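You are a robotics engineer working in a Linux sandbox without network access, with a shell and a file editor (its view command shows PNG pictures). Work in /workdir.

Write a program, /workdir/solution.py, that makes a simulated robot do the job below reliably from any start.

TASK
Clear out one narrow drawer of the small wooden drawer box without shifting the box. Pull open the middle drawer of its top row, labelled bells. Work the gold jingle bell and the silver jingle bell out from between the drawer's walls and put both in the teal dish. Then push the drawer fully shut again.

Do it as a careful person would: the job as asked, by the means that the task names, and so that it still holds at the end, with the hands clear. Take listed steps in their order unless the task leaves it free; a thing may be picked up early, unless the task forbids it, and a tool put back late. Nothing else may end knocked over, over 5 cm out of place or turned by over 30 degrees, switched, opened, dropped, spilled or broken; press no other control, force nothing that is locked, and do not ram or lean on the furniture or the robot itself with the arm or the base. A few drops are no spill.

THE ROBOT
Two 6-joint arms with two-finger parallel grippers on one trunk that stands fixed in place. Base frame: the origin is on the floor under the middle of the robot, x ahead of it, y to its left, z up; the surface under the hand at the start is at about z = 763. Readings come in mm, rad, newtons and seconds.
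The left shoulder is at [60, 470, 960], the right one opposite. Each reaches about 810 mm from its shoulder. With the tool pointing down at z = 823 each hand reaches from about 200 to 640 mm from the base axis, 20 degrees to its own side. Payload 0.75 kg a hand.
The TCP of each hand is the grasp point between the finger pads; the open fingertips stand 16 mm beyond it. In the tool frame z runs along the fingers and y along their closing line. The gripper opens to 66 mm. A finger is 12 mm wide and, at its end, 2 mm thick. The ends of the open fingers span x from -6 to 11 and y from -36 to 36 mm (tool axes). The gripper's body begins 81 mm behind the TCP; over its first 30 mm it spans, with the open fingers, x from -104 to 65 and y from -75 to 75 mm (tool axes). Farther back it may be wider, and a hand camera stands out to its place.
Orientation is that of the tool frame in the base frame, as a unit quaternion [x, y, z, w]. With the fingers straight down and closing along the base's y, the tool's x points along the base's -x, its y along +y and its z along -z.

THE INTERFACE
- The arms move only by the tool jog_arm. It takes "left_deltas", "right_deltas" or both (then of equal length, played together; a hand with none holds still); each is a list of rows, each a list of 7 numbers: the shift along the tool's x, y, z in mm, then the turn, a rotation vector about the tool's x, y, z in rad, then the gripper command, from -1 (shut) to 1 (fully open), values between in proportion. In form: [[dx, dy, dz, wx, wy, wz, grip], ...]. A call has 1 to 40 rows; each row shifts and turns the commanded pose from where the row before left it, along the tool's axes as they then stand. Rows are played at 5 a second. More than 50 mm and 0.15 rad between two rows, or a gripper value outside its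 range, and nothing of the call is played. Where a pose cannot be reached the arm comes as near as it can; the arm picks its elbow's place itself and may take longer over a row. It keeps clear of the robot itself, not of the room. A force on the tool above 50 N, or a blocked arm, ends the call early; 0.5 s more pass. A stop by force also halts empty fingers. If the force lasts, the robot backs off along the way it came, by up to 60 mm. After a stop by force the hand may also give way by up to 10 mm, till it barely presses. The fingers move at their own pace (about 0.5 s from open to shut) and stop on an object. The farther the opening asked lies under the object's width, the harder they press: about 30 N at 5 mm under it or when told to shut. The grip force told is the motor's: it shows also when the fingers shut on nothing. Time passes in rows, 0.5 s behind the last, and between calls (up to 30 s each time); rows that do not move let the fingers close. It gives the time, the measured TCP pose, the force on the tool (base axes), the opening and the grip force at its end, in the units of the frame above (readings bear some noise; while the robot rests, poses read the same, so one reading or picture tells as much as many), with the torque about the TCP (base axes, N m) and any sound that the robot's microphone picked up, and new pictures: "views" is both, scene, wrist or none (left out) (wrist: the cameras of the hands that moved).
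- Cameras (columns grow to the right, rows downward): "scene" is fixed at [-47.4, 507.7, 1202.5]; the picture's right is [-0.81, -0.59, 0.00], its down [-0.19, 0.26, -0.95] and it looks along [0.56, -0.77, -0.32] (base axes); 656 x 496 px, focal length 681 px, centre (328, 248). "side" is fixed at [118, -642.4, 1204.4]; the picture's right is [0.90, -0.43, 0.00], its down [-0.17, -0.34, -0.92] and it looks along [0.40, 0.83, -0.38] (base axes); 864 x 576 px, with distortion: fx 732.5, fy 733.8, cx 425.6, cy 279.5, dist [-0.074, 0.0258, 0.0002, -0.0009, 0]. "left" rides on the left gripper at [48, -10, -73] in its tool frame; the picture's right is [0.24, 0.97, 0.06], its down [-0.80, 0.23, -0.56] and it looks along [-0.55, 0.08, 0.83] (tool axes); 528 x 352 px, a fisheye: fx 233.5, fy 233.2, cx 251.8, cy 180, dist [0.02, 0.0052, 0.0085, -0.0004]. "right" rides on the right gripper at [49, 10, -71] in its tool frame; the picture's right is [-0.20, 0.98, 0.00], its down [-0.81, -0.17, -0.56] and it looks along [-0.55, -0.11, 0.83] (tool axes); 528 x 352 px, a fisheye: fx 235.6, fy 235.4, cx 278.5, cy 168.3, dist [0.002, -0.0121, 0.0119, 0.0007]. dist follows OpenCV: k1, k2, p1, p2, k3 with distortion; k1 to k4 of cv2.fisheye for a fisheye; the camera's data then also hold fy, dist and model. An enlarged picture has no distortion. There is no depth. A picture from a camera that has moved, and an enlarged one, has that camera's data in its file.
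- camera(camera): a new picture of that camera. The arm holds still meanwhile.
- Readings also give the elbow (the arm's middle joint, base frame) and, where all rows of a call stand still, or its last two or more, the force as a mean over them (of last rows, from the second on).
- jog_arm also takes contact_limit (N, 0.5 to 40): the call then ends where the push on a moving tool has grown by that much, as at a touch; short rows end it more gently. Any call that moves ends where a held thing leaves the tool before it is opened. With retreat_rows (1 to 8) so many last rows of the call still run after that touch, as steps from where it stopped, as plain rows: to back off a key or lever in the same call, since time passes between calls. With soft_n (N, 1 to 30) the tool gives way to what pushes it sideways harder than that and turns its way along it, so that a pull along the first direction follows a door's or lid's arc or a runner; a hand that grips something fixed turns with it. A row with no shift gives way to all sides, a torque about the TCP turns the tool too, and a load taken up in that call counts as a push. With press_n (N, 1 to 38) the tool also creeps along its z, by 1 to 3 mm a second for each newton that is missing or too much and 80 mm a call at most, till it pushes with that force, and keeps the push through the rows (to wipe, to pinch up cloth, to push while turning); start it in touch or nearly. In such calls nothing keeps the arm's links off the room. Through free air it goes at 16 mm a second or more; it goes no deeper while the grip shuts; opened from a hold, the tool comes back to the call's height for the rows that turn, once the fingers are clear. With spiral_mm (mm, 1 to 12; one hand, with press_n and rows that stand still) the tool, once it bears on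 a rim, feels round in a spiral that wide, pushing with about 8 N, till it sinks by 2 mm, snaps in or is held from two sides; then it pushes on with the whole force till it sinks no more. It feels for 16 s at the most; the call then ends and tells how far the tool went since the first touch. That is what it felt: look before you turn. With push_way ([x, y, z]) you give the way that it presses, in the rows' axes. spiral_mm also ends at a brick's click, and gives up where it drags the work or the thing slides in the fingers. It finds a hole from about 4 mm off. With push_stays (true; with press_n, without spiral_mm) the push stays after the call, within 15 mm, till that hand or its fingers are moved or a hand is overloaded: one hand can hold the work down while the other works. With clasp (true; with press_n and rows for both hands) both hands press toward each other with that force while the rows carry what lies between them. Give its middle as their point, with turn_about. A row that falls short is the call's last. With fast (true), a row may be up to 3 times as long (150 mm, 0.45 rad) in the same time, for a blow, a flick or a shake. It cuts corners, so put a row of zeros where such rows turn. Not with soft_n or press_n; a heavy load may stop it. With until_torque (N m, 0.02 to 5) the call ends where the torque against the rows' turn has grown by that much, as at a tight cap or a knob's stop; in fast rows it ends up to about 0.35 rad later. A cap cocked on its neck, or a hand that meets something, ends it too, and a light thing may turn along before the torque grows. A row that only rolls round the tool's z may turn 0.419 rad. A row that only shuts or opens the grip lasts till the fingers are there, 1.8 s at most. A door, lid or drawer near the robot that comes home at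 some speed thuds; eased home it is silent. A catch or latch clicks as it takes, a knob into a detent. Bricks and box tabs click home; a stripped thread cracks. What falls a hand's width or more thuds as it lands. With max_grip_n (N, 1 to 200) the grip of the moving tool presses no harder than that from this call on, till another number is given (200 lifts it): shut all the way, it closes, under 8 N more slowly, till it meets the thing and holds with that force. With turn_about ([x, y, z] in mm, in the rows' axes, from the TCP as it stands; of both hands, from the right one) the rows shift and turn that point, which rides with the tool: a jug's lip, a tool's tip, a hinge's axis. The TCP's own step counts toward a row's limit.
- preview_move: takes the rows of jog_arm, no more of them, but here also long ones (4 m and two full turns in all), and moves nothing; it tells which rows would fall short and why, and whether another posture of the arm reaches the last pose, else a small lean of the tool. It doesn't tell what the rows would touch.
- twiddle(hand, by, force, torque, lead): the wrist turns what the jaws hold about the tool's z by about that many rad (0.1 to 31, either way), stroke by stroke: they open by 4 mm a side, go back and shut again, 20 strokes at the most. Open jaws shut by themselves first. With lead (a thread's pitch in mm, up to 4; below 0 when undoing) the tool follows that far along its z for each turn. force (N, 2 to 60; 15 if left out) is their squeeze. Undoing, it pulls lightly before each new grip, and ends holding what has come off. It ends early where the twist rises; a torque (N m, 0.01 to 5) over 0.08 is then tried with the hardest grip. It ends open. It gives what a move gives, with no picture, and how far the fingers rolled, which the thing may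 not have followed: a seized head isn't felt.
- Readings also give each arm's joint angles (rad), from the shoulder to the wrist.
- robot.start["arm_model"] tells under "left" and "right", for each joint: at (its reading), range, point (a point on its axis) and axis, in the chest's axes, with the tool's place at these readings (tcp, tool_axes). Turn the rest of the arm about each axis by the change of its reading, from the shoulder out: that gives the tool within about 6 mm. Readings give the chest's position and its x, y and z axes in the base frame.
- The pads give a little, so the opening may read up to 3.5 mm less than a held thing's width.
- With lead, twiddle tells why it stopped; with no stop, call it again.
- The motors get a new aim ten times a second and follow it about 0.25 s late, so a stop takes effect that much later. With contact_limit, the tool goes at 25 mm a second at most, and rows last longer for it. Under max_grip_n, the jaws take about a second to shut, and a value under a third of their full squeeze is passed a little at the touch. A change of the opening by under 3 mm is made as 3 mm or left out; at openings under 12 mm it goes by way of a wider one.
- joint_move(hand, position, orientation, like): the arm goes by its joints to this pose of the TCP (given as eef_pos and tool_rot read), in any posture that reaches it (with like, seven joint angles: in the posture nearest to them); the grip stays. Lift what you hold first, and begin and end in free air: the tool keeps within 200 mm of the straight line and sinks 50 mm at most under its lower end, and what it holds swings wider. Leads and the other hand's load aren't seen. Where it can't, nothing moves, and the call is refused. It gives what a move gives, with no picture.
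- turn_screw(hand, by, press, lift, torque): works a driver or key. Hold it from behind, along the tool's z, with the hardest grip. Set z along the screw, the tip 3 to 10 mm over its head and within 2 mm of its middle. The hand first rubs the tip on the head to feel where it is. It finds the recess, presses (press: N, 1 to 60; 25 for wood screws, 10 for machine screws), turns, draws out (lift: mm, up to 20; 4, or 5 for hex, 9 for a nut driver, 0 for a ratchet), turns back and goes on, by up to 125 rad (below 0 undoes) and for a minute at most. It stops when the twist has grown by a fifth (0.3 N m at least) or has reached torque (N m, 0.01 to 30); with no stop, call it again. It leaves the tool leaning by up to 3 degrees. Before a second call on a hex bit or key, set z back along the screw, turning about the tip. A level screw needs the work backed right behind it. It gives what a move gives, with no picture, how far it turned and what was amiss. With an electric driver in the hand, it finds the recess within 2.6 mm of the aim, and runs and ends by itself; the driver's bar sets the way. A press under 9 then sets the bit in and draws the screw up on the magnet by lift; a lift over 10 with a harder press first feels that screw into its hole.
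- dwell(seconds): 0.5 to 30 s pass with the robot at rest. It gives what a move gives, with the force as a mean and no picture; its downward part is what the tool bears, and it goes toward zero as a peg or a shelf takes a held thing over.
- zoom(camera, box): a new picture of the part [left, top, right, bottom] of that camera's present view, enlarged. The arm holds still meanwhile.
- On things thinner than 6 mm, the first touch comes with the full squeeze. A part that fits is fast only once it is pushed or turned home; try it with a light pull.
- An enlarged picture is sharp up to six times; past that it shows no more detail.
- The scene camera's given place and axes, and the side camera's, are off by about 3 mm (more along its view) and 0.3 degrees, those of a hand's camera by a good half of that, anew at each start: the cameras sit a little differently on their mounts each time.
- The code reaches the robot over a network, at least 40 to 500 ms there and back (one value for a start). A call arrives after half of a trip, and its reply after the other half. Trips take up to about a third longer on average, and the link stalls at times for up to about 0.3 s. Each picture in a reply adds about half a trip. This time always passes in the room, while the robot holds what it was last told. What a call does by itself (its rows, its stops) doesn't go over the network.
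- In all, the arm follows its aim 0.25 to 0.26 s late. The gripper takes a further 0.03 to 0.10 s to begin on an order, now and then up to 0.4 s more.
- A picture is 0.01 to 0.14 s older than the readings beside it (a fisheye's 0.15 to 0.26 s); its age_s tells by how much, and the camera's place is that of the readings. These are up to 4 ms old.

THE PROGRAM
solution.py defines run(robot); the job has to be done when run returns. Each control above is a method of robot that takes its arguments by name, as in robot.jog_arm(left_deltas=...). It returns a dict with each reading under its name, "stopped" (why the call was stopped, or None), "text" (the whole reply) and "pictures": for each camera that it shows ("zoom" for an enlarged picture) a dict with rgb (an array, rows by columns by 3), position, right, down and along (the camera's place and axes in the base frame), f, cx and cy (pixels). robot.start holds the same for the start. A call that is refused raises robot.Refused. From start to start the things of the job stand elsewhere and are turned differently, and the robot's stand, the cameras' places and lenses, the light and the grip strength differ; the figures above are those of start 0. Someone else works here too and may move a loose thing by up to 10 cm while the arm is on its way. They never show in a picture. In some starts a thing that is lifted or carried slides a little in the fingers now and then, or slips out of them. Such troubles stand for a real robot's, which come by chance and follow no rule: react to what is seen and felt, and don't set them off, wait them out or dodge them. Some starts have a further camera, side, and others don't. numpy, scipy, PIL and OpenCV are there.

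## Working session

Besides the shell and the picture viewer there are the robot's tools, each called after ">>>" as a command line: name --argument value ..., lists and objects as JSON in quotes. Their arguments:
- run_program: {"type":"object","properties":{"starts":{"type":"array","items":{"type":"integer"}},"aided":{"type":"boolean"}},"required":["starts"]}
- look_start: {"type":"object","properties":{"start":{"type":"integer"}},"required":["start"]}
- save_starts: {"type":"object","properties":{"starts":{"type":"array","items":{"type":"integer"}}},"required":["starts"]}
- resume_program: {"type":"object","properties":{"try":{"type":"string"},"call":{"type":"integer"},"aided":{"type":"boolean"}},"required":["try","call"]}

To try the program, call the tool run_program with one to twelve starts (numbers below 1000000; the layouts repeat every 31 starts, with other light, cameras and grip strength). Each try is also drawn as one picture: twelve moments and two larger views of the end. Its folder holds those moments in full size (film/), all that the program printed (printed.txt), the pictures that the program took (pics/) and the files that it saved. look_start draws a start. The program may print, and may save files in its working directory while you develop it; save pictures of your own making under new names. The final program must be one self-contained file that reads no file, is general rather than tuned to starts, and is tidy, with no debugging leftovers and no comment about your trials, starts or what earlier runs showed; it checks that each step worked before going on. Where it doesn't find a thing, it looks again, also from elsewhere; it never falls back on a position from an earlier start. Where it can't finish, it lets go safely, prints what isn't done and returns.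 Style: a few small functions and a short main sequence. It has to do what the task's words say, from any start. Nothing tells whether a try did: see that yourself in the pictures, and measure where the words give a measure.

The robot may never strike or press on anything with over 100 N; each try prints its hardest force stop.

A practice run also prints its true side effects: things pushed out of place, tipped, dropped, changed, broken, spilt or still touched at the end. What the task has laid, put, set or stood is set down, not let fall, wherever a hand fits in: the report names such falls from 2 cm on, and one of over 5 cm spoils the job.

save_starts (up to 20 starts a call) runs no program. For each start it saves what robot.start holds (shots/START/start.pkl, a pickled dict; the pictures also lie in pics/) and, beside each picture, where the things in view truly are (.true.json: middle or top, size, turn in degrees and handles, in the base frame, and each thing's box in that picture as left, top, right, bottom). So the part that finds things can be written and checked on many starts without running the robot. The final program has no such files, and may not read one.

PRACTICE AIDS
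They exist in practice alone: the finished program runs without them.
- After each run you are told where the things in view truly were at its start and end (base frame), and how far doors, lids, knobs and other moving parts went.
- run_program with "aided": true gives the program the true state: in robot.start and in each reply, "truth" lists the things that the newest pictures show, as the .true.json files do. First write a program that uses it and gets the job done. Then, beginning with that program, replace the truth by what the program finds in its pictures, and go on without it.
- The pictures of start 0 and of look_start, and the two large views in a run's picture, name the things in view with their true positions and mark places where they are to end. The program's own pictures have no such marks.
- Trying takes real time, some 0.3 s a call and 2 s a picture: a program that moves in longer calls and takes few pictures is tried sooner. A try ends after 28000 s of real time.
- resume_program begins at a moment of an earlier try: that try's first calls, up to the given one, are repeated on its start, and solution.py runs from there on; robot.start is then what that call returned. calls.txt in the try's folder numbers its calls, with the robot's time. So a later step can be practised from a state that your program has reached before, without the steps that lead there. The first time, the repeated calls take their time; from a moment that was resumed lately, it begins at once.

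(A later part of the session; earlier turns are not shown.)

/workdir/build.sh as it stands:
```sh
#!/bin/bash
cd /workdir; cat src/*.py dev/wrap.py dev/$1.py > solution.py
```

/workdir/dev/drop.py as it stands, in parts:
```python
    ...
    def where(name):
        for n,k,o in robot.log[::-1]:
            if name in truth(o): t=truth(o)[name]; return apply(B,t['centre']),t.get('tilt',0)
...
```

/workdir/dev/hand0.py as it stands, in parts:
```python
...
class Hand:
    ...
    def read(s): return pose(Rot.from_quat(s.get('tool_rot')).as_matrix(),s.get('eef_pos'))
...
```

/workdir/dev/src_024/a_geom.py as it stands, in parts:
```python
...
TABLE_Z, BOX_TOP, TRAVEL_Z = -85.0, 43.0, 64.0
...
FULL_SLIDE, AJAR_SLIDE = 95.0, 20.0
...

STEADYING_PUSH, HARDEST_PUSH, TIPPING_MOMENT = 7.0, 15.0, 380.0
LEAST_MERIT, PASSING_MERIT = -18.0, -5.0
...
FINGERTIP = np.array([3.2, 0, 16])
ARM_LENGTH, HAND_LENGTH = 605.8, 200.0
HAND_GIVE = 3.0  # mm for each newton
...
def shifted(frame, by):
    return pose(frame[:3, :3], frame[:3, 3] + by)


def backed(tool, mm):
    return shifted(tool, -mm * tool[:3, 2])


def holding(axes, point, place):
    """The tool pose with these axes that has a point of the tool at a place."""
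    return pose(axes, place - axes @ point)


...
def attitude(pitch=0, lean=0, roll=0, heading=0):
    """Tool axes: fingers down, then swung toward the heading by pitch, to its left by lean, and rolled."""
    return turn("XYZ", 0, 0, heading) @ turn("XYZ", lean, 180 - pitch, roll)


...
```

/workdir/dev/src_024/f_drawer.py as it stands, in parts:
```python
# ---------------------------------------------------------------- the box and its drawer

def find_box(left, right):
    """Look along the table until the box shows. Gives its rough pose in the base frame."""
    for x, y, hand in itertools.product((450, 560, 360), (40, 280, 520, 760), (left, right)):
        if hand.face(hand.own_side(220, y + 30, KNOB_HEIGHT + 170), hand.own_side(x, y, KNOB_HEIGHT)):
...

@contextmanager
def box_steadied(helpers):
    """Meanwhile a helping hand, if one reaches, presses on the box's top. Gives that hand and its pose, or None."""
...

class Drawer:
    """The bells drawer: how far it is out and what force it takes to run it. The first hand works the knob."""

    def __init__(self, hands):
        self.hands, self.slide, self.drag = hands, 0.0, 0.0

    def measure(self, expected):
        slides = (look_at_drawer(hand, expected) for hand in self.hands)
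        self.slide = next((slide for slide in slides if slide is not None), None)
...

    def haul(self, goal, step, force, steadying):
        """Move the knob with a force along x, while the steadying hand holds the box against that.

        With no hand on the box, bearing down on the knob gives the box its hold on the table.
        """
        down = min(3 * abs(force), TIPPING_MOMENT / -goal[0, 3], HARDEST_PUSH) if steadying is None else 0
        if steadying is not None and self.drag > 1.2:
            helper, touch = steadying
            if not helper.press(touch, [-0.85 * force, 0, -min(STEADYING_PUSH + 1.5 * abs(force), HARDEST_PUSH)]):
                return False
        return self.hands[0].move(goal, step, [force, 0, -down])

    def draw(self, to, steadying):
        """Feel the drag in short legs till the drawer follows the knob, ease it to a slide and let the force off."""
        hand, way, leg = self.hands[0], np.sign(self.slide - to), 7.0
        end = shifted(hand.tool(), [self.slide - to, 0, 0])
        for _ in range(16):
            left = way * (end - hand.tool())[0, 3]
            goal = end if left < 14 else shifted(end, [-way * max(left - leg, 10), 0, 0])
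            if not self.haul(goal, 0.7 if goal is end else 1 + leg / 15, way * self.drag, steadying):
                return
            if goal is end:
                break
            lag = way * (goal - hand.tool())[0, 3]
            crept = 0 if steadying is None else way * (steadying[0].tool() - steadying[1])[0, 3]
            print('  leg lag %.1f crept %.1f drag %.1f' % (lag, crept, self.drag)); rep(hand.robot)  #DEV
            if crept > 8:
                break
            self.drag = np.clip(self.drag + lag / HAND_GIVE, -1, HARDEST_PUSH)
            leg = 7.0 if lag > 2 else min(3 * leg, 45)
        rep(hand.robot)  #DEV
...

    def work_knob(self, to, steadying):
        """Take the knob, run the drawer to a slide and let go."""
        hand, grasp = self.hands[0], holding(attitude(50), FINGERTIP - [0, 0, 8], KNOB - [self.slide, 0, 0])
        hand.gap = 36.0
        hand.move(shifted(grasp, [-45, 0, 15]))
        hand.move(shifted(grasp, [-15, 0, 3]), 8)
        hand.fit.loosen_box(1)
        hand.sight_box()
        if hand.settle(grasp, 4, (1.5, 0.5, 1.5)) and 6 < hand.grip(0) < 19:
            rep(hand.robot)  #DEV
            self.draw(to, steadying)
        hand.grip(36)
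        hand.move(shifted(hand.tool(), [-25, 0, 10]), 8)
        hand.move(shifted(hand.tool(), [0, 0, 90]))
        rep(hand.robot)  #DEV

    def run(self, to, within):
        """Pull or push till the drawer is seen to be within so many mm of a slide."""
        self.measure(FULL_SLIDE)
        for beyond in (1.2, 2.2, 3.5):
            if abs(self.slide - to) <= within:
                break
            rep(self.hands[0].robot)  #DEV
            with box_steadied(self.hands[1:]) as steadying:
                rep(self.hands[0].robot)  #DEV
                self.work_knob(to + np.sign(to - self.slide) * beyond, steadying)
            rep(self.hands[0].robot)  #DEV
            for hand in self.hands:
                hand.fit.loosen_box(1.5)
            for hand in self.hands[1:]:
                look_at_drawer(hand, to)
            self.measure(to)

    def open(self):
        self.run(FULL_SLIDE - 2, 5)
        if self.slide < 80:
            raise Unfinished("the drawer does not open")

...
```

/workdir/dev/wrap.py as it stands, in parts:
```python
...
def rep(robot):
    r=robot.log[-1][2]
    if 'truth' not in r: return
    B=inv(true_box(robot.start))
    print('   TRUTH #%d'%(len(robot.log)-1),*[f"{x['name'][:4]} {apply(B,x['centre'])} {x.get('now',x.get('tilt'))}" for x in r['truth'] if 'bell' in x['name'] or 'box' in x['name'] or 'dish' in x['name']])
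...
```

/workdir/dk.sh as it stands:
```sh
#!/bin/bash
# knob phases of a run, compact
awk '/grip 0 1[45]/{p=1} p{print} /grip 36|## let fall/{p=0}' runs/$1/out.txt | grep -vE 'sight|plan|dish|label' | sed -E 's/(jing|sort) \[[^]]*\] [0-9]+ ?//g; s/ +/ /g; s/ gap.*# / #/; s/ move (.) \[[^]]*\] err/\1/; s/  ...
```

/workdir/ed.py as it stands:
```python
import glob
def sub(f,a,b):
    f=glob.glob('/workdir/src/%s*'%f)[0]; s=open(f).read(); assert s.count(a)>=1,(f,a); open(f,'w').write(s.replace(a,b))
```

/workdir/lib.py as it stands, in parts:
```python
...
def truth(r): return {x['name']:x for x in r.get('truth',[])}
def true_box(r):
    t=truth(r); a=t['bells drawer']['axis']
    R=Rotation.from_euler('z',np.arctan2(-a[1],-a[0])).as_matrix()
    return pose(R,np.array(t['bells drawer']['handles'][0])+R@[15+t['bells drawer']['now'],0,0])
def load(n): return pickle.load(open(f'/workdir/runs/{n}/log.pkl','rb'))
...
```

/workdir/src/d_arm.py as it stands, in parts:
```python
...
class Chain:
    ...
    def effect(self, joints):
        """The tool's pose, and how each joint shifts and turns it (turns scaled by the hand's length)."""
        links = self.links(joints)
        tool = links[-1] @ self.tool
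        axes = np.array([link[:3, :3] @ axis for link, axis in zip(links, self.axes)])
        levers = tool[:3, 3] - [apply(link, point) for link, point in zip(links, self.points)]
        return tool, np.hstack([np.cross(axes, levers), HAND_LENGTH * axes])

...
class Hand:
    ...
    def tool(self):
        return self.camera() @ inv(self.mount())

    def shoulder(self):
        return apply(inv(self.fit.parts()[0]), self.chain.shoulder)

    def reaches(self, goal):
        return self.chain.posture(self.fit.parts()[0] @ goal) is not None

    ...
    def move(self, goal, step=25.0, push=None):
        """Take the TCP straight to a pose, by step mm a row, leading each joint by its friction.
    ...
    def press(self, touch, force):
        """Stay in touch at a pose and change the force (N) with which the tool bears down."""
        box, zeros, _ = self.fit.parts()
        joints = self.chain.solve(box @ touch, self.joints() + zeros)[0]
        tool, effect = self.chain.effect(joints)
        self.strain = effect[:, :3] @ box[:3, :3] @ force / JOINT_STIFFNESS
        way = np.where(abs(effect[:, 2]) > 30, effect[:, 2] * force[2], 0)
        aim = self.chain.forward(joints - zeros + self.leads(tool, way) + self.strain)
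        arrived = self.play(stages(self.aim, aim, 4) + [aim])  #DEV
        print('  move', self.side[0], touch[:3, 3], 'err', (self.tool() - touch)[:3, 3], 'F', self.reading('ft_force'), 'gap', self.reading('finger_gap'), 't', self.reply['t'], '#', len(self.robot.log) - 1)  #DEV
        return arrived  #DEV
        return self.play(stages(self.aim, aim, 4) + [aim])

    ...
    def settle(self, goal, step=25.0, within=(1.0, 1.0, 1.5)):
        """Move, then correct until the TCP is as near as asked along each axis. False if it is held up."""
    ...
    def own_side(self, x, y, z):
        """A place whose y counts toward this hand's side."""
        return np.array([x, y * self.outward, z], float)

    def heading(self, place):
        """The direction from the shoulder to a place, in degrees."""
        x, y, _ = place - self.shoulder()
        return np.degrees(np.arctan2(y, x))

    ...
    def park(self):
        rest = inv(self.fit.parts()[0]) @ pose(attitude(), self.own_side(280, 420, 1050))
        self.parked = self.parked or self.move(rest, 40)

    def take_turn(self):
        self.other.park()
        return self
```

```bash
cd /workdir && cat > e1.py <<'E'
from ed import sub
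s=open('src/f_drawer.py').read()
a=s.index('@contextmanager\ndef box_steadied'); b=s.index('class Drawer:')
s=s[:a]+'''def steadying_touch(hand):
    """A pose with the fingertips on the box's top and the arm well bent, or None if the hand does not reach."""
    touches = []
    for x, y, tilt in (90, 60, 42), (70, 80, 42), (45, 100, 42), (45, 100, 50):
        spot = hand.own_side(x, y, BOX_TOP + 3)
        touches.append(holding(attitude(tilt, heading=hand.heading(spot)), FINGERTIP, spot))
    return min((touch for touch in touches if hand.reaches(shifted(touch, [10, 0, 30]))), default=None,
               key=lambda touch: max(norm(backed(touch, HAND_LENGTH)[:3, 3] - hand.shoulder()), ARM_LENGTH - 45))


@contextmanager
def box_steadied(helpers):
    """Meanwhile a helping hand, if one reaches, presses on the box's top. Gives that hand and its pose, or None."""
    touch = steadying_touch(helpers[0]) if helpers else None
    if touch is None:
        yield None
        return
    hand = helpers[0].take_turn()
    hand.gap = 0.0
    hand.settle(backed(touch, 80), within=4)
    hand.move(shifted(touch, [0, 0, 12]), 12)
    hand.move(shifted(touch, [0, 0, 1]), 4)
    try:
        pressing = hand.press(hand.tool(), [1, 0, -STEADYING_PUSH]) and abs((hand.tool() - touch)[2, 3]) < 8
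        yield Steadying(hand, hand.tool()) if pressing else None
    finally:
        hand.press(hand.tool(), [0, 0, 0])
        hand.move(shifted(hand.tool(), [0, 0, 20]), 5)
        hand.move(backed(touch, 80))
        hand.park()


'''+s[b:]
a=s.index('    def haul('); b=s.index('    def work_knob')
s=s[:a]+'''    def haul(self, goal, step, force, steadying):
        """Move the knob with a force along x. With no hand on the box, bearing down on the knob holds the box."""
        down = 0 if steadying else min(3 * abs(force), TIPPING_MOMENT / -goal[0, 3], HARDEST_PUSH)
        return self.hands[0].move(goal, step, [force, 0, -down])

    def draw(self, to, steadying):
        """Feel the drag in short legs till the drawer follows the knob, ease it to a slide and let the force off.

        Against a stiff drawer the steadying hand presses harder. If the box creeps all the same, this ends early.
        """
        hand, way, leg, firm = self.hands[0], np.sign(self.slide - to), 7.0, False
        end = shifted(hand.tool(), [self.slide - to, 0, 0])
        for _ in range(16):
            if steadying and self.drag > STIFF_DRAG and not firm:
                firm = steadying.hand.press(steadying.touch, [1.5 - 1.5 * way, 0, -HARDEST_PUSH])
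            left = way * (end - hand.tool())[0, 3]
            goal = end if left < 14 else shifted(end, [-way * max(left - leg, 10), 0, 0])
            if not self.haul(goal, 0.7 if goal is end else 1 + leg / 15, way * self.drag, steadying) or goal is end:
                break
            lag = way * (goal - hand.tool())[0, 3]
            crept = way * (steadying.hand.tool() - steadying.touch)[0, 3] if steadying else 0  #DEV
            print('  leg lag %.1f crept %.1f drag %.1f' % (lag, crept, self.drag)); rep(hand.robot)  #DEV
            self.drag = np.clip(self.drag + lag / HAND_GIVE, -1, HARDEST_PUSH)
            leg = 7.0 if lag > 2 else min(3 * leg, 45)
            if steadying and way * (steadying.hand.tool() - steadying.touch)[0, 3] > 8:
                break
        rep(hand.robot)  #DEV
        self.haul(hand.tool(), 1, 0, steadying)

'''+s[b:]
s=s.replace('''# ---------------------------------------------------------------- the box and its drawer
''','''# ---------------------------------------------------------------- the box and its drawer

Steadying = namedtuple("Steadying", "hand touch")

''')
s=s.replace('for beyond in (1.2, 2.2, 3.5):','for beyond in (1.2, 1.8, 2.5, 3.5):')
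open('src/f_drawer.py','w').write(s)
sub('a','STEADYING_PUSH, HARDEST_PUSH, TIPPING_MOMENT = 7.0, 15.0, 380.0','STEADYING_PUSH, HARDEST_PUSH, STIFF_DRAG, TIPPING_MOMENT = 9.0, 14.0, 3.0, 380.0')
sub('d','''        way = np.where(abs(effect[:, 2]) > 30, effect[:, 2] * force[2], 0)
''','''        way = np.eye(6)[1] * effect[:, 2] * force[2]
''')
E
python e1.py && ./build.sh drw
```

```text
(no output)
```

>>> run_program --starts '[2031,3002,12]' --aided true

```text
start 2031: the program ran to its end; ended at 188 s after 99 calls; force stops 0; side effects: none; picture: runs/026_start2031/film.png
truly, at the start (base frame, mm): bells drawer middle [551.0, -2.0, 835.0], slid to 0.0 (shut 0.0, open 95.0); sorting dish middle [361.0, -135.0, 764.0], turned -8.0 degrees; small drawer box middle [560.0, -2.0, 814.0], turned -93.0 degrees; buttons drawer middle [555.0, 91.0, 835.0], slid to 0.0 (shut 0.0, open 95.0); twine drawer middle [546.0, -95.0, 835.0], slid to 0.0 (shut 0.0, open 95.0); foam drawer middle [555.0, 91.0, 774.0], slid to 0.0 (shut 0.0, open 95.0); enamel dot backing film middle [516.0, 212.0, 751.0], turned -133.0 degrees; spare drawer middle [546.0, -95.0, 774.0], slid to 0.0 (shut 0.0, open 95.0); gems drawer middle [551.0, -2.0, 774.0], slid to 0.0 (shut 0.0, open 95.0); cream pulpboard tag middle [486.0, 353.0, 751.0], turned -123.0 degrees; blue pulpboard tag middle [557.0, 296.0, 751.0], turned -141.0 degrees; ink pad lid middle [642.0, -304.0, 763.0], turned -76.0 degrees; cocoa card middle [546.0, -455.0, 758.0], turned -91.0 degrees
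truly, at the end (base frame, mm): bells drawer middle [547.0, -1.0, 835.0], slid to 0.6 (shut 0.0, open 95.0); sorting dish middle [361.0, -135.0, 764.0], turned -8.0 degrees; small drawer box middle [557.0, -2.0, 814.0], turned -93.0 degrees; twine spool middle [521.0, -76.0, 836.0], turned -93.0 degrees; twine drawer middle [543.0, -95.0, 835.0], slid to 0.0 (shut 0.0, open 95.0); buttons drawer middle [552.0, 92.0, 835.0], slid to 0.0 (shut 0.0, open 95.0); gems drawer middle [547.0, -1.0, 774.0], slid to 0.0 (shut 0.0, open 95.0); spare drawer middle [543.0, -95.0, 774.0], slid to 0.0 (shut 0.0, open 95.0); foam drawer middle [552.0, 92.0, 774.0], slid to 0.0 (shut 0.0, open 95.0); small enamel dot middle [506.0, 184.0, 753.0], turned -133.0 degrees; small enamel dot middle [498.0, 192.0, 753.0], turned -133.0 degrees; small enamel dot middle [512.0, 190.0, 753.0], turned -133.0 degrees; small enamel dot middle [489.0, 200.0, 753.0], turned -133.0 degrees; small enamel dot middle [504.0, 198.0, 753.0], turned -133.0 degrees; small enamel dot middle [518.0, 197.0, 753.0], turned -133.0 degrees; small enamel dot middle [481.0, 207.0, 753.0], turned -133.0 degrees
truly, parts that move: bells drawer slides from 0 (shut) to 95 (open) mm: 0 at the start, 0 to 91.1 on the way, 0.6 at the end; buttons drawer slides from 0 (shut) to 95 (open) mm: 0 at the start, 0 to 0 on the way, 0 at the end; twine drawer slides from 0 (shut) to 95 (open) mm: 0 at the start, 0 to 0 on the way, 0 at the end; foam drawer slides from 0 (shut) to 95 (open) mm: 0 at the start, 0 to 0 on the way, 0 at the end; spare drawer slides from 0 (shut) to 95 (open) mm: 0 at the start, 0 to 0 on the way, 0 at the end; gems drawer slides from 0 (shut) to 95 (open) mm: 0 at the start, 0 to 0 on the way,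 0 at the end; pull tab slides from 0 (shut) to 12 (open) mm: -0 at the start, -0 to -0 on the way, -0 at the end; press crank turns from 0 (shut) to 1080 (open) degrees: 0 at the start, 0 to 0 on the way, 0 at the end

start 3002: the program ran to its end; ended at 246 s after 122 calls; force stops 0; side effects: none; picture: runs/026_start3002/film.png
truly, at the start (base frame, mm): bells drawer middle [634.0, -18.0, 846.0], slid to 0.0 (shut 0.0, open 95.0); sorting dish middle [464.0, -176.0, 775.0], turned 116.0 degrees; small drawer box middle [644.0, -18.0, 825.0], turned -93.0 degrees; buttons drawer middle [639.0, 75.0, 846.0], slid to 0.0 (shut 0.0, open 95.0); twine spool middle [607.0, -93.0, 848.0], turned -93.0 degrees; foam drawer middle [639.0, 75.0, 785.0], slid to 0.0 (shut 0.0, open 95.0); gems drawer middle [634.0, -18.0, 785.0], slid to 0.0 (shut 0.0, open 95.0); enamel dot backing film middle [615.0, 200.0, 762.0], turned -120.0 degrees; twine drawer middle [629.0, -111.0, 846.0], slid to 0.0 (shut 0.0, open 95.0); spare drawer middle [629.0, -111.0, 785.0], slid to 0.0 (shut 0.0, open 95.0); blue pulpboard tag middle [606.0, 284.0, 762.0], turned -118.0 degrees
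truly, at the end (base frame, mm): bells drawer middle [633.0, -18.0, 846.0], slid to 0.2 (shut 0.0, open 95.0); sorting dish middle [464.0, -176.0, 775.0], turned 116.0 degrees; small drawer box middle [643.0, -18.0, 825.0], turned -92.0 degrees; twine spool middle [607.0, -93.0, 848.0], turned -93.0 degrees; twine drawer middle [629.0, -111.0, 846.0], slid to 0.0 (shut 0.0, open 95.0); buttons drawer middle [637.0, 75.0, 846.0], slid to 0.0 (shut 0.0, open 95.0); gems drawer middle [633.0, -18.0, 785.0], slid to 0.0 (shut 0.0, open 95.0); spare drawer middle [629.0, -111.0, 785.0], slid to 0.0 (shut 0.0, open 95.0); foam drawer middle [637.0, 75.0, 785.0], slid to 0.0 (shut 0.0, open 95.0); enamel dot backing film middle [615.0, 200.0, 762.0], turned -120.0 degrees; large enamel dot middle [640.0, 218.0, 764.0], turned -120.0 degrees; large enamel dot middle [630.0, 224.0, 764.0], turned -120.0 degrees; large enamel dot middle [620.0, 230.0, 764.0], turned -120.0 degrees; large enamel dot middle [610.0, 236.0, 764.0], turned -120.0 degrees; stamp press lid middle [824.0, -39.0, 773.0], turned to -1.2 degrees (shut 0.0, open 186.0); hinged stamp press middle [830.0, -39.0, 770.0], turned -91.0 degrees
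truly, parts that move: bells drawer slides from 0 (shut) to 95 (open) mm: 0 at the start, 0 to 93.5 on the way, 0.2 at the end; buttons drawer slides from 0 (shut) to 95 (open) mm: 0 at the start, 0 to 0 on the way, 0 at the end; foam drawer slides from 0 (shut) to 95 (open) mm: 0 at the start, 0 to 0 on the way, 0 at the end; gems drawer slides from 0 (shut) to 95 (open) mm: 0 at the start, 0 to 0 on the way, 0 at the end; twine drawer slides from 0 (shut) to 95 (open) mm: 0 at the start, 0 to 0 on the way, 0 at the end; spare drawer slides from 0 (shut) to 95 (open) mm: 0 at the start, 0 to 0 on the way, 0 at the end; press crank turns from 0 (shut) to 1080 (open) degrees: 0 at the start, 0 to 0 on the way, 0 at the end; stamp press lid turns from 0 (shut) to 186 (open) degrees: -1.2 at the start, -1.2 to -1.2 on the way, -1.2 at the end

start 12: the program ran to its end; ended at 204 s after 95 calls; force stops 0; side effects: none; picture: runs/026_start12/film.png
truly, at the start (base frame, mm): bells drawer middle [600.0, 11.0, 845.0], slid to 0.0 (shut 0.0, open 95.0); sorting dish middle [423.0, -187.0, 774.0], turned 140.0 degrees; small drawer box middle [610.0, 11.0, 825.0], turned -88.0 degrees; twine drawer middle [604.0, -82.0, 845.0], slid to 0.0 (shut 0.0, open 95.0); spare drawer middle [604.0, -82.0, 784.0], slid to 0.0 (shut 0.0, open 95.0); gems drawer middle [600.0, 11.0, 784.0], slid to 0.0 (shut 0.0, open 95.0); buttons drawer middle [597.0, 104.0, 845.0], slid to 0.0 (shut 0.0, open 95.0); enamel dot backing film middle [527.0, 230.0, 761.0], turned -102.0 degrees; foam drawer middle [597.0, 104.0, 784.0], slid to 0.0 (shut 0.0, open 95.0)
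truly, at the end (base frame, mm): bells drawer middle [600.0, 10.0, 845.0], slid to 0.0 (shut 0.0, open 95.0); sorting dish middle [423.0, -187.0, 774.0], turned 140.0 degrees; small drawer box middle [610.0, 11.0, 825.0], turned -88.0 degrees; twine spool middle [581.0, -67.0, 847.0], turned -88.0 degrees; buttons drawer middle [596.0, 103.0, 845.0], slid to 0.0 (shut 0.0, open 95.0); twine drawer middle [604.0, -83.0, 845.0], slid to 0.0 (shut 0.0, open 95.0); gems drawer middle [600.0, 10.0, 784.0], slid to 0.0 (shut 0.0, open 95.0); foam drawer middle [596.0, 103.0, 784.0], slid to 0.0 (shut 0.0, open 95.0); spare drawer middle [604.0, -83.0, 784.0], slid to 0.0 (shut 0.0, open 95.0); small enamel dot middle [499.0, 207.0, 763.0], turned -102.0 degrees; enamel dot backing film middle [527.0, 230.0, 761.0], turned -102.0 degrees; large enamel dot middle [533.0, 257.0, 763.0], turned -102.0 degrees; large enamel dot middle [544.0, 255.0, 763.0], turned -102.0 degrees; large enamel dot middle [521.0, 259.0, 763.0], turned -102.0 degrees; large enamel dot middle [510.0, 262.0, 763.0], turned -102.0 degrees; blue pulpboard tag middle [531.0, 324.0, 761.0], turned -132.0 degrees
truly, parts that move: bells drawer slides from 0 (shut) to 95 (open) mm: 0 at the start, 0 to 94.6 on the way, 0 at the end; twine drawer slides from 0 (shut) to 95 (open) mm: 0 at the start, 0 to 0 on the way, 0 at the end; spare drawer slides from 0 (shut) to 95 (open) mm: 0 at the start, 0 to 0 on the way, 0 at the end; gems drawer slides from 0 (shut) to 95 (open) mm: 0 at the start, 0 to 0 on the way, 0 at the end; buttons drawer slides from 0 (shut) to 95 (open) mm: 0 at the start, 0 to 0 on the way, 0 at the end; foam drawer slides from 0 (shut) to 95 (open) mm: 0 at the start, 0 to 0 on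 the way, 0 at the end; stamp press lid turns from 0 (shut) to 186 (open) degrees: -1.2 at the start, -1.2 to -1.2 on the way, -1.2 at the end; press crank turns from 0 (shut) to 1080 (open) degrees: 0 at the start, 0 to 0 on the way, 0 at the end
```

```bash
cd /workdir && for s in 2031 3002; do echo == $s; ./dk.sh 026_start$s; done; cat src/b_box.py | sed -n '/def label_slide/,/^$/p'; grep -E 'label|TRUTH' runs/026_start2031/out.txt | tail -4
```

```text
== 2031
 grip 0 15.0 32.9
 S 0.0  [ 68.1 0.1]
r [ 5.6 -1. -0.1] F [19 27.6 -2.9] #44 |  leg lag 5.6 crept 1.5 drag 0.0 |  S 0.0  [ 67.1 -0.9]
r [ 5.3 -1.8 0. ] F [21 23.6 -3.4] #45 |  leg lag 5.3 crept 2.4 drag 1.9 |  S 0.8  [ 66.2 -1.9]
l [-2.4 -1.5 0.1] F [ 6 -11.5 28.2] #46 | r [ 2.8 -1.8 -0.1] F [22 20. -2.6] #47 |  leg lag 2.8 crept 2.4 drag 3.6 |  S 5.3  [ 66.2 -1.9]
r [ 1.7 -1.6 -0.4] F [19 11.3 -0.5] #48 |  leg lag 1.7 crept 2.4 drag 4.6 |  S 10.3  [ 66.2 -1.9]
r [ 0.8 -1.7 -0.6] F [20 16.1 -0.8] #49 |  leg lag 0.8 crept 2.4 drag 5.2 |  S 30.6  [ 66.2 -1.9]
r [-0.2 -1.7 -0.7] F [18 15.8 -0.6] #50 |  leg lag -0.2 crept 2.4 drag 5.5 |  S 75.6  [ 65.2 -2.]
r [ 0.1 -2.2 -0.8] F [18 13.8 -0.7] #51 |  leg lag 0.1 crept 2.4 drag 5.4 |  S 81.1  [ 65.2 -2.]
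r [ 1.1 -2. -0.7] F [18 13.7 -1.3] #52 |  S 90.3  [ 65.2 -2.]
r [-0.9 -0.1 0.3] F [ -4 -11.5 -0.4] #53 |  grip 36 35.9 0.0
 grip 0 15.0 33.1
 S 91.1  [ 65.1 -1.]
l [0. 0.8 0.2] F [ 6 -4.8 23.2] #80 | r [0.3 0.9 0.1] F [-16 -9.9 4.3] #81 |  leg lag -0.3 crept 0.2 drag 5.4 |  S 84.1  [ 65.1 0.]
r [-0.8 1. 0.2] F [-19 -15.5 3.4] #82 |  leg lag 0.8 crept 0.2 drag 5.3 |  S 63.8  [ 65.1 0.]
r [1.2 1.3 0.2] F [-20 -16.5 5.2] #83 |  leg lag -1.2 crept 0.3 drag 5.6 |  S 17.5  [ 65.1 0.]
r [-0.6 1.3 0.2] F [-21 -18.2 3.4] #84 |  leg lag 0.6 crept 0.3 drag 5.2 |  S 10.0  [ 65.1 0.]
r [-1.2 1.2 0.4] F [-21 -15. 5.3] #85 |  S 0.9  [ 65.1 0.]
r [ 0.4 0.3 -0.3] F [-0 -0.1 6.1] #86 |  grip 36 36.1 0.1
== 3002
 grip 0 15.0 33.2
 S 0.0  [ 68.1 -0.8]
r [ 3.4 -0.1 0.6] F [20 22.7 -9.4] #69 |  leg lag 3.4 crept 0.3 drag 0.0 |  S 3.2  [ 68.1 -0.8]
r [ 1.7 -0.2 0.4] F [23 24.5 -8.2] #70 |  leg lag 1.7 crept 0.3 drag 1.1 |  S 8.6  [ 68.1 -0.8]
r [-1.1 0.1 0.6] F [18 19. -7. ] #71 |  leg lag -1.1 crept 0.4 drag 1.7 |  S 30.6  [ 68.1 -0.8]
r [1.6 0.1 0.4] F [20 21.2 -9.2] #72 |  leg lag 1.6 crept 0.4 drag 1.3 |  S 73.9  [ 68.1 -0.8]
r [ 0.1 -0. 0.5] F [18 22.2 -8.2] #73 |  leg lag 0.1 crept 0.4 drag 1.9 |  S 83.7  [ 68.1 -0.8]
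r [0.3 0. 0.6] F [18 21.8 -9. ] #74 |  S 93.5  [ 68.1 -0.8]
r [ 0.1 -0.1 -0.1] F [-0 0.7 -2.4] #75 |  grip 36 36.0 0.0
 grip 0 15.0 32.9
 S 93.5  [ 68.1 -0.8]
r [-2.8 0. 0.1] F [-18 -18.1 2.9] #101 |  leg lag 2.8 crept -0.2 drag 1.9 |  S 89.4  [ 68.1 -0.8]
r [-3.1 -0.3 0.1] F [-19 -16.7 4.8] #102 |  leg lag 3.1 crept -0.2 drag 2.8 |  S 85.8  [ 68.1 -0.8]
l [-0.2 -0. -0.1] F [ 2 -1.9 20.9] #103 | r [-0.4 -0.2 -0.1] F [-18 -17.1 3.3] #104 |  leg lag 0.4 crept -0.3 drag 3.9 |  S 78.9  [ 68.1 -0.8]
r [-0.6 -0.3 -0. ] F [-20 -16. 3.2] #105 |  leg lag 0.6 crept -0.3 drag 4.0 |  S 58.5  [ 68.1 0.1]
r [-0.8 -0.4 -0.2] F [-23 -18.5 3.1] #106 |  leg lag 0.8 crept -0.3 drag 4.2 |  S 14.4  [ 68.1 0.1]
r [-0.9 -0.3 0.1] F [-23 -17.1 3.1] #107 |  leg lag 0.9 crept -0.3 drag 4.5 |  S 10.2  [ 68.1 0.1]
r [-0.8 -0.3 0.1] F [-25 -18.6 0.9] #108 |  S 0.2  [ 68.1 0.1]
r [-0.2 0.4 -0.2] F [12 17.5 2.6] #109 |  grip 36 36.0 0.0
def label_slide(view, box):
    """How far the drawer is out, going by its label; None if the label does not show."""
    slides = np.arange(-4, 100, 0.1)
    points, _, outward = label_edges(LABELS[[BELLS_LABEL]])
    inner, outer = (view.sample(apply(box, points + side * outward - slides[:, None, None] * [1, 0, 0]))[..., 2]
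                    for side in (-1.2, 1.2))
    contrast = np.mean((inner - outer) / (np.median(inner, axis=1).max() + 1), axis=1)
    weight = np.clip(contrast - 0.8 * contrast.max(), 0, None) * (abs(slides - slides[contrast.argmax()]) < 3)
    print('  label contrast %.2f' % contrast.max(), 'slide %.1f' % (weight @ slides / weight.sum()))  #DEV
    return weight @ slides / weight.sum() if contrast.max() > 0.12 else None

   TRUTH #89 bell [55.1  0.5  0. ] 0.6 sort [-124.  -142.6  -71. ] 0 jing [ 61.1 -20.2  -4. ] 0 smal [ 65.1   0.  -21. ] 0
   TRUTH #93 bell [55.1  0.5  0. ] 0.6 sort [-124.  -142.6  -71. ] 0 jing [ 61.1 -20.2  -4. ] 0 smal [ 65.1   0.  -21. ] 0
  label contrast 0.46 slide 0.8
  label contrast 0.48 slide 0.8
```

```bash
cd /workdir; for d in runs/01[89]* runs/02[2-6]*; do echo -n "${d#runs/}: $(grep 'label contrast' $d/out.txt | sed -n '1p;$p' | awk '{printf "%s ", $NF}') | "; done; echo; grep -n -E 'STOP|##|SOUND' runs/024_start3007/out.txt | head -20; python - <<'E'
from lib import *
log=load('024_start3007')
prev=None
for i,(n,k,r) in enumerate(log):
    t=truth(r)
    cur={a:t[a].get('now') for a in t if 'drawer' in a and 'now' in t[a] and a!='bells drawer' and abs(t[a]['now'])>0.05}
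    if cur and cur!=prev: print(i,n,cur); prev=cur
    if cur and i>0 and prev and len(prev)>1: break
E
```

```text
018_start1000: 1.4 0.5  | 018_start1002: 0.2 0.2  | 018_start1009: 0.3 0.2  | 018_start1012: 0.5 0.2  | 018_start1018: 0.3 0.2  | 018_start1020: 0.2 0.0  | 018_start993: 0.3 0.1  | 018_start997: 0.2 0.3  | 019_start2015: 0.3 0.1  | 019_start2017: 0.3 0.2  | 019_start2018: 0.3 0.2  | 019_start2021: 0.2 0.2  | 019_start2022: 0.2 0.4  | 019_start2028: 0.3 0.1  | 019_start2029: 0.1 0.3  | 019_start2030: 0.0 0.0  | 019_start2031: 0.3 12.7  | 019_start2033: 0.3 95.3  | 019_start2034: 0.4 0.2  | 019_start2037: 0.1 0.0  | 022_start1012: 0.4 93.1  | 022_start2029: 0.2 94.9  | 022_start2033: 0.4 94.2  | 022_start2037: 0.2 93.6  | 023_start3001: 0.4 0.4  | 023_start3002: 0.3 0.2  | 023_start3003: 0.4 0.3  | 023_start3004: 0.2 0.1  | 023_start3005: 0.3 0.1  | 024_start2031: 0.3 9.5  | 024_start3002: 0.3 0.2  | 024_start3003: 0.5 0.2  | 024_start3006: 0.5 0.4  | 024_start3007: 0.3 -0.1  | 025_start12: 0.1 0.1  | 025_start2031: 0.3 0.2  | 025_start3002: 0.3 19.5  | 026_start12: 0.1 0.1  | 026_start2031: 0.3 0.8  | 026_start3002: 0.3 0.4  | 
122:## grasp left [-63.7   6.5  -7.    8.9] merit -3.3
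135:SOUND heard thud
137:## let fall 0.65880406134738
163:## grasp left [-23.  -17.1  -7.    9.1] merit -4.3
162 jog_arm {'buttons drawer': 0.6, 'foam drawer': 0.2}
```

```bash
cd /workdir && python - <<'E'
from lib import *
log=load('024_start3007')
B=inv(true_box(log[0][2]))
for i,(n,k,r) in enumerate(log[:164]):
    t=truth(r)
    if i>135: print(i,n,[a for a in k if 'deltas' in a],{a[:3]:t[a].get('now') for a in t if 'drawer' in a and 'now' in t[a]}, k['tool'][:3,3] if 'tool' in k else '', r.get('heard'))
E
sed -n 135,185p runs/024_start3007/out.txt | cut -c1-170
```

```text
136 jog_arm ['left_deltas'] {'bel': 95.0, 'spa': 0.0, 'twi': 0.0, 'gem': 0.0, 'foa': 0.0, 'but': 0.0} [-109.9 -146.5  -41.7] None
137 jog_arm ['left_deltas'] {'bel': 95.0, 'twi': 0.0, 'spa': 0.0, 'gem': 0.0, 'but': 0.0, 'foa': 0.0} [-109.7 -147.    76.8] None
138 jog_arm ['left_deltas'] {'bel': 95.0} [-234.2  403.5  201.8] None
139 jog_arm ['right_deltas'] {'bel': 95.0, 'twi': 0.0, 'spa': 0.0, 'gem': 0.0, 'but': 0.0, 'foa': 0.0} [-154.1 -171.9   74.6] None
140 camera [] {'bel': 95.0, 'twi': 0.0, 'spa': 0.0, 'gem': 0.0, 'but': 0.0, 'foa': 0.0} [-154.1 -171.9   74.6] None
141 jog_arm ['right_deltas'] {'bel': 95.0, 'twi': 0.0, 'spa': 0.0, 'gem': 0.0, 'but': 0.0, 'foa': 0.0} [-154.2 -172.2   73.3] None
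142 camera [] {'bel': 95.0, 'twi': 0.0, 'spa': 0.0, 'gem': 0.0, 'but': 0.0, 'foa': 0.0} [-154.2 -172.2   73.3] None
143 zoom [] {'bel': 95.0, 'twi': 0.0, 'spa': 0.0, 'gem': 0.0, 'but': 0.0, 'foa': 0.0} [-154.2 -172.2   73.3] None
144 jog_arm ['right_deltas'] {'bel': 95.0, 'twi': 0.0, 'spa': 0.0, 'gem': 0.0, 'but': 0.0, 'foa': 0.0} [-154.5 -194.1   68.8] None
145 camera [] {'bel': 95.0, 'twi': 0.0, 'spa': 0.0, 'gem': 0.0, 'but': 0.0, 'foa': 0.0} [-154.5 -194.1   68.8] None
146 zoom [] {'bel': 95.0, 'twi': 0.0, 'spa': 0.0, 'gem': 0.0, 'but': 0.0, 'foa': 0.0} [-154.5 -194.1   68.8] None
147 jog_arm ['right_deltas'] {'bel': 95.0, 'twi': 0.0, 'spa': 0.0, 'gem': 0.0, 'but': 0.0, 'foa': 0.0}  None
148 jog_arm ['right_deltas'] {'bel': 95.0} [-264.2 -433.9  206. ] None
149 jog_arm ['left_deltas'] {'bel': 95.0, 'but': 0.0, 'twi': 0.0, 'gem': 0.0, 'foa': 0.0, 'spa': 0.0} [-140.6   14.9  123. ] None
150 camera [] {'bel': 95.0, 'but': 0.0, 'twi': 0.0, 'gem': 0.0, 'foa': 0.0, 'spa': 0.0} [-140.6   14.9  123. ] None
151 jog_arm ['left_deltas'] {'bel': 95.0} [-234.7  403.8  202.5] None
152 jog_arm ['right_deltas'] {'bel': 95.0, 'twi': 0.0, 'spa': 0.0, 'gem': 0.0, 'but': 0.0, 'foa': 0.0} [ 42.5 -96.7 121.5] None
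153 jog_arm ['right_deltas'] {'bel': 95.0, 'twi': 0.0, 'spa': 0.0, 'gem': 0.0, 'but': 0.0, 'foa': 0.0} [ 82.8 -67.4  71.5] None
154 jog_arm ['right_deltas'] {'bel': 95.0, 'twi': 0.0, 'spa': 0.0, 'gem': 0.0, 'but': 0.0, 'foa': 0.0} [ 84.1 -66.5  62.6] None
155 jog_arm ['right_deltas'] {'bel': 95.0, 'twi': 0.0, 'spa': 0.0, 'gem': 0.0, 'but': 0.0, 'foa': 0.0} [ 83.9 -66.8  62.6] None
156 jog_arm ['left_deltas'] {'bel': 95.0, 'twi': 0.0, 'spa': 0.0, 'gem': 0.0, 'but': 0.0, 'foa': 0.0} [-160.9   -0.4   22.2] None
157 jog_arm ['left_deltas'] {'bel': 95.0, 'twi': 0.0, 'spa': 0.0, 'gem': 0.0, 'but': 0.0, 'foa': 0.0} [-129.6    0.5    9.1] None
158 camera [] {'bel': 95.0, 'twi': 0.0, 'spa': 0.0, 'gem': 0.0, 'but': 0.0, 'foa': 0.0} [-130.9    4.7    9.2] None
159 jog_arm ['left_deltas'] {'bel': 95.0, 'twi': 0.0, 'spa': 0.0, 'gem': 0.0, 'but': 0.0, 'foa': 0.0} [-114.3    1.6    5.8] None
160 jog_arm ['left_deltas'] {'bel': 95.0, 'twi': 0.0, 'spa': 0.0, 'gem': 0.0, 'but': 0.0, 'foa': 0.0} [-115.1   -0.4    5.8] None
161 jog_arm ['left_deltas'] {'bel': 95.0, 'twi': 0.0, 'spa': 0.0, 'gem': 0.0, 'but': 0.0, 'foa': 0.0} [-114.9   -0.2    6.2] None
162 jog_arm ['left_deltas'] {'bel': 92.3, 'twi': 0.0, 'spa': 0.0, 'gem': 0.0, 'but': 0.6, 'foa': 0.2}  None
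163 jog_arm ['left_deltas'] {'bel': 86.2, 'twi': 0.0, 'spa': 0.0, 'gem': 0.0, 'but': 0.6, 'foa': 0.2} [-107.4    0.6    6. ] None
SOUND heard thud
  grip 30 30.4 0.1
## let fall 0.65880406134738
   TRUTH #100 bell [-36.   -0.4  -1. ] 93.5 jing [-133.8 -158.5  -72. ] 0 sort [-114.3 -143.1  -73. ] 0 jing [-24.5 -17.7  -5. ] 0 smal [ 67.   -0.5 -21. ] 0
  move l [-234.6  404.   201.9] err [-1.3 -1.9  0.2] F [12.1 -4.9  5.3] gap 30.4 t 185.6 # 101
  move r [-153.4 -172.9   73.7] err [1.3 0.5 0. ] F [-10.  -11.4  -0.4] gap 66.0 t 190.0 # 102
  sight 20 False chi 1 jump [0. 0. 0.] box [537.3  18.  846.3] zeros [ -5.2   0.2   0.4 -18.1  -3.6  -7.9] mount [-0.9 -0.7 -3.9]
  dish 0.86 [-113. -141.  -59.] 49 colour 0.51 0.41
  move r [-152.7 -173.1   73.8] err [ 0.2 -0.7 -1.9] F [13.4 10.9 -1.4] gap 66.0 t 191.3 # 104
  sight 19 False chi 1 jump [0. 0. 0.] box [537.3  18.  846.3] zeros [ -5.2   0.2   0.4 -18.1  -3.6  -7.9] mount [-0.9 -0.7 -3.9]
  move r [-151.7 -194.5   68.4] err [-0.6 -1.2 -2. ] F [11.3 10.3 -2.3] gap 66.0 t 193.2 # 107
  sight 13 False chi 1 jump [0. 0. 0.] box [537.3  18.  846.3] zeros [ -5.2   0.2   0.4 -18.1  -3.6  -7.9] mount [-0.9 -0.7 -3.9]
  bells near [-113.  -141.   -73.5] [-155.25, -182.75, -73.5, 8.5, 0.27] [-132.25, -157.38, -73.5, 9.0, 1.52] [-72.75, -117.38, -73.5, 8.38, 0.32]
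   TRUTH #109 bell [-36.   -0.4  -1. ] 93.5 jing [-133.8 -158.5  -72. ] 0 sort [-114.3 -143.1  -73. ] 0 jing [-24.5 -17.7  -5. ] 0 smal [ 67.   -0.5 -21. ] 0
  move r [-266.2 -432.6  203.7] err [ 0.5 -0.7  3.6] F [ 1.9  2.4 -7.5] gap 66.0 t 197.9 # 110
  move l [-141.    15.3  123.8] err [-0.3  0.2  0.3] F [-7.9 18.1 -1.5] gap 30.4 t 201.1 # 111
  sight 92 True chi 2 jump [ 0.  -0.2 -0.1] box [524.   21.7 848.5] zeros [ -1.5  -5.3   6.   19.7  17.4 -47. ] mount [ 0.3 -0.7  1.3]
  label contrast 0.47 slide 93.8
  move l [-59.6  27.8  81.1] err [0.1 0.6 0.5] F [-18.1  21.5  -3.8] gap 66.0 t 205.7 # 113
  sight 28 False chi 2 jump [0. 0. 0.] box [524.   21.7 848.5] zeros [ -1.5  -5.3   6.   19.7  17.4 -47. ] mount [ 0.3 -0.7  1.3]
  move l [-58.   45.7  75.1] err [ 1.3 -0.3 -1.3] F [ 18.8 -19.7   0.4] gap 66.0 t 208.2 # 116
  sight 31 False chi 2 jump [0. 0. 0.] box [524.   21.7 848.5] zeros [ -1.5  -5.3   6.   19.7  17.4 -47. ] mount [ 0.3 -0.7  1.3]
  bells near [-27.8   0.   -7. ] [-23.0, -17.12, -7.0, 9.12, 1.09] [10.12, -25.88, -7.0, 10.5, 0.33] [20.0, 32.25, -7.0, 8.5, 0.25]
   TRUTH #118 bell [-36.   -0.4  -1. ] 93.5 jing [-133.8 -158.5  -72. ] 0 sort [-114.3 -143.1  -73. ] 0 jing [-24.5 -17.7  -5. ] 0 smal [ 67.   -0.5 -21. ] 0
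  plan left [-23.  -17.1  -7.    9.1] merit -4.3 [ 16.4  -4.9 134.9   2.9   0.   13.2   0.    0.    0.    5.5] room 4.5
  plan right [-23.  -17.1  -7.    9.1] merit -6.0 [ 18.7  -8.2 -38.9   4.1   0.   14.    0.    0.    0.    6.3] room 4.1
  plan left [-113.  -141.   -73.5    9.1] merit -3.2 [34.3  9.1 70.5  2.9  0.  13.2 10.3 -9.6  3.2  5.6] room 5.4
  plan right [-113.  -141.   -73.5    9.1] merit -0.9 [  16.7   12.4 -100.4    4.1    0.    14.     6.3   12.5    2.     5.9] room 10.3
## grasp left [-23.  -17.1  -7.    9.1] merit -4.3
  move l [-37.2   6.   76.2] err [ 0.1 -1.3  0.7] F [-24.9  23.2  -5.2] gap 23.4 t 224.6 # 120
  sight 21 False chi 2 jump [0. 0. 0.] box [524.   21.7 848.5] zeros [ -1.5  -5.3   6.   19.7  17.4 -47. ] mount [ 0.3 -0.7  1.3]
  move l [-31.2  -6.2  32. ] err [2.7 0.7 4. ] F [-11.   12.3   2.1] gap 23.4 t 226.4 # 122
  move l [-31.8  -6.4  31.4] err [ 0.7  1.9 -2. ] F [-15.3  15.7   0.4] gap 23.4 t 227.4 # 123
  move l [-29.1 -10.4  16.7] err [1.2 1.  0.2] F [-22.8  22.3  -0.4] gap 23.4 t 228.8 # 124
  move l [-27.6 -13.6   5.2] err [1.6 0.4 0.5] F [-23.3  23.9   1.1] gap 23.4 t 230.6 # 125
  move l [-28.1 -13.7   5.1] err [0.4 0.4 1.2] F [ 28.3 -27.9  -1.7] gap 23.3 t 231.6 # 126
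  grip 0 15.7 25.1
   TRUTH #127 bell [-37.   -0.3  -1. ] 95.0 jing [-133.8 -158.5  -72. ] 0 sort [-114.3 -143.1  -73. ] 0 jing [-26.5 -16.7  -3. ] 5 smal [ 67.   -0.5 -21. ] 0
  move l [-30.2  -8.3  24.4] err [-0.4  0.8 -3.1] F [ 16.2 -16.7  -5. ] gap 15.7 t 234.6 # 128
  move l [-37.2   6.   76.2] err [ 0.1  0.6 -1.5] F [ 21.7 -22.4  -0.2] gap 15.7 t 236.6 # 129
   TRUTH #129 bell [-37.   -0.3  -1. ] 95.0 jing [-133.8 -158.5  -72. ] 0 sort [-114.3 -143.1  -73. ] 0 jing [-35.9   2.6  64. ] 5 smal [ 67.   -0.5 -21. ] 0
  plan left [-113.  -141.   -73.5    9.1] merit -3.2 [34.3  9.1 70.5  2.9  0.  13.2 10.3 -9.6  3.2  5.6] room 5.4
  move l [-109.9 -147.    78.1] err [ 1.3 -0.7  0.7] F [-11.1  22.7  -0.4] gap 15.7 t 241.6 # 130
  move l [-109.9 -147.   -14.4] err [ 1.2  1.6 -0.4] F [-2.9  4.2  5.1] gap 15.7 t 243.6 # 131
  dish 0.46 [-112. -142.  -59.] 49.0 colour 0.46 0.41
  move l [-109.9 -147.   -45.4] err [-0.  -0.3  1.3] F [ 3.8 -7.9  4.2] gap 15.7 t 245.1 # 133
  move l [-109.9 -147.   -59.4] err [-0.7 -0.6  1.2] F [-9.4 17.7  6.2] gap 15.7 t 246.7 # 134
   TRUTH #134 bell [-37.   -0.3  -1. ] 95.0 jing [-133.8 -158.5  -72. ] 0 sort [-114.3 -143.1  -73. ] 0 jing [-106.6 -151.3  -68. ] 19 smal [ 67.   -0.5 -21. ] 0
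  grip 23.803603631620938 23.7 0.1
  move l [-109.9 -147.   -39.4] err [-0.   0.6 -2.3] F [-1.8  3.8 -7.6] gap 23.7 t 249.5 # 136
  move l [-109.9 -147.    78.1] err [ 0.2  0.1 -1.2] F [-18.7  32.6  -3.9] gap 23.7 t 251.2 # 137
```

```bash
cd /workdir && cat > e1.py <<'E'
from ed import sub
sub('f','for beyond in (1.2, 1.8, 2.5, 3.5):','for beyond in (1.7, 2.0, 2.5, 3.5):')
sub('f','self.run(FULL_SLIDE - 2, 5)','self.run(FULL_SLIDE - 2.5, 5)')
sub('f','self.run(0, 1)','self.run(0, 0.8)')
E
python e1.py && ./build.sh full && cat an.sh; cat t33.py
```

```text
#!/bin/bash
for d in runs/$1*; do echo "== $d"; grep -E '## grasp|STOP|SOUND|Not done|Traceback|Error|grip 0 ' $d/out.txt | sed -E 's/ +/ /g; s/## grasp//; s/ grip 0 ([0-9.]+) [0-9.]+/g\1/' | tr '\n' ';' | cut -c1-900; echo; done
import glob,re,sys
for d in sorted(sum([glob.glob('runs/%s*'%p) for p in sys.argv[1:]],[])):
    out=[];cur=None
    for l in open(d+'/out.txt'):
        if '## grasp' in l: cur=[]
        m=re.search(r'gap ([\d.]+) t ([\d.]+)',l)
        if m and cur is not None:
            g,t=float(m[1]),float(m[2])
            if g<19: cur.append((g,t))
            elif cur:
                gs=[cur[0][0]]
                for g,_ in cur:
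                    if abs(g-gs[-1])>0.25: gs.append(g)
                out.append('%s %.0fs'%(gs,cur[-1][1]-cur[0][1])); cur=None
    print(d[5:],*out)
```

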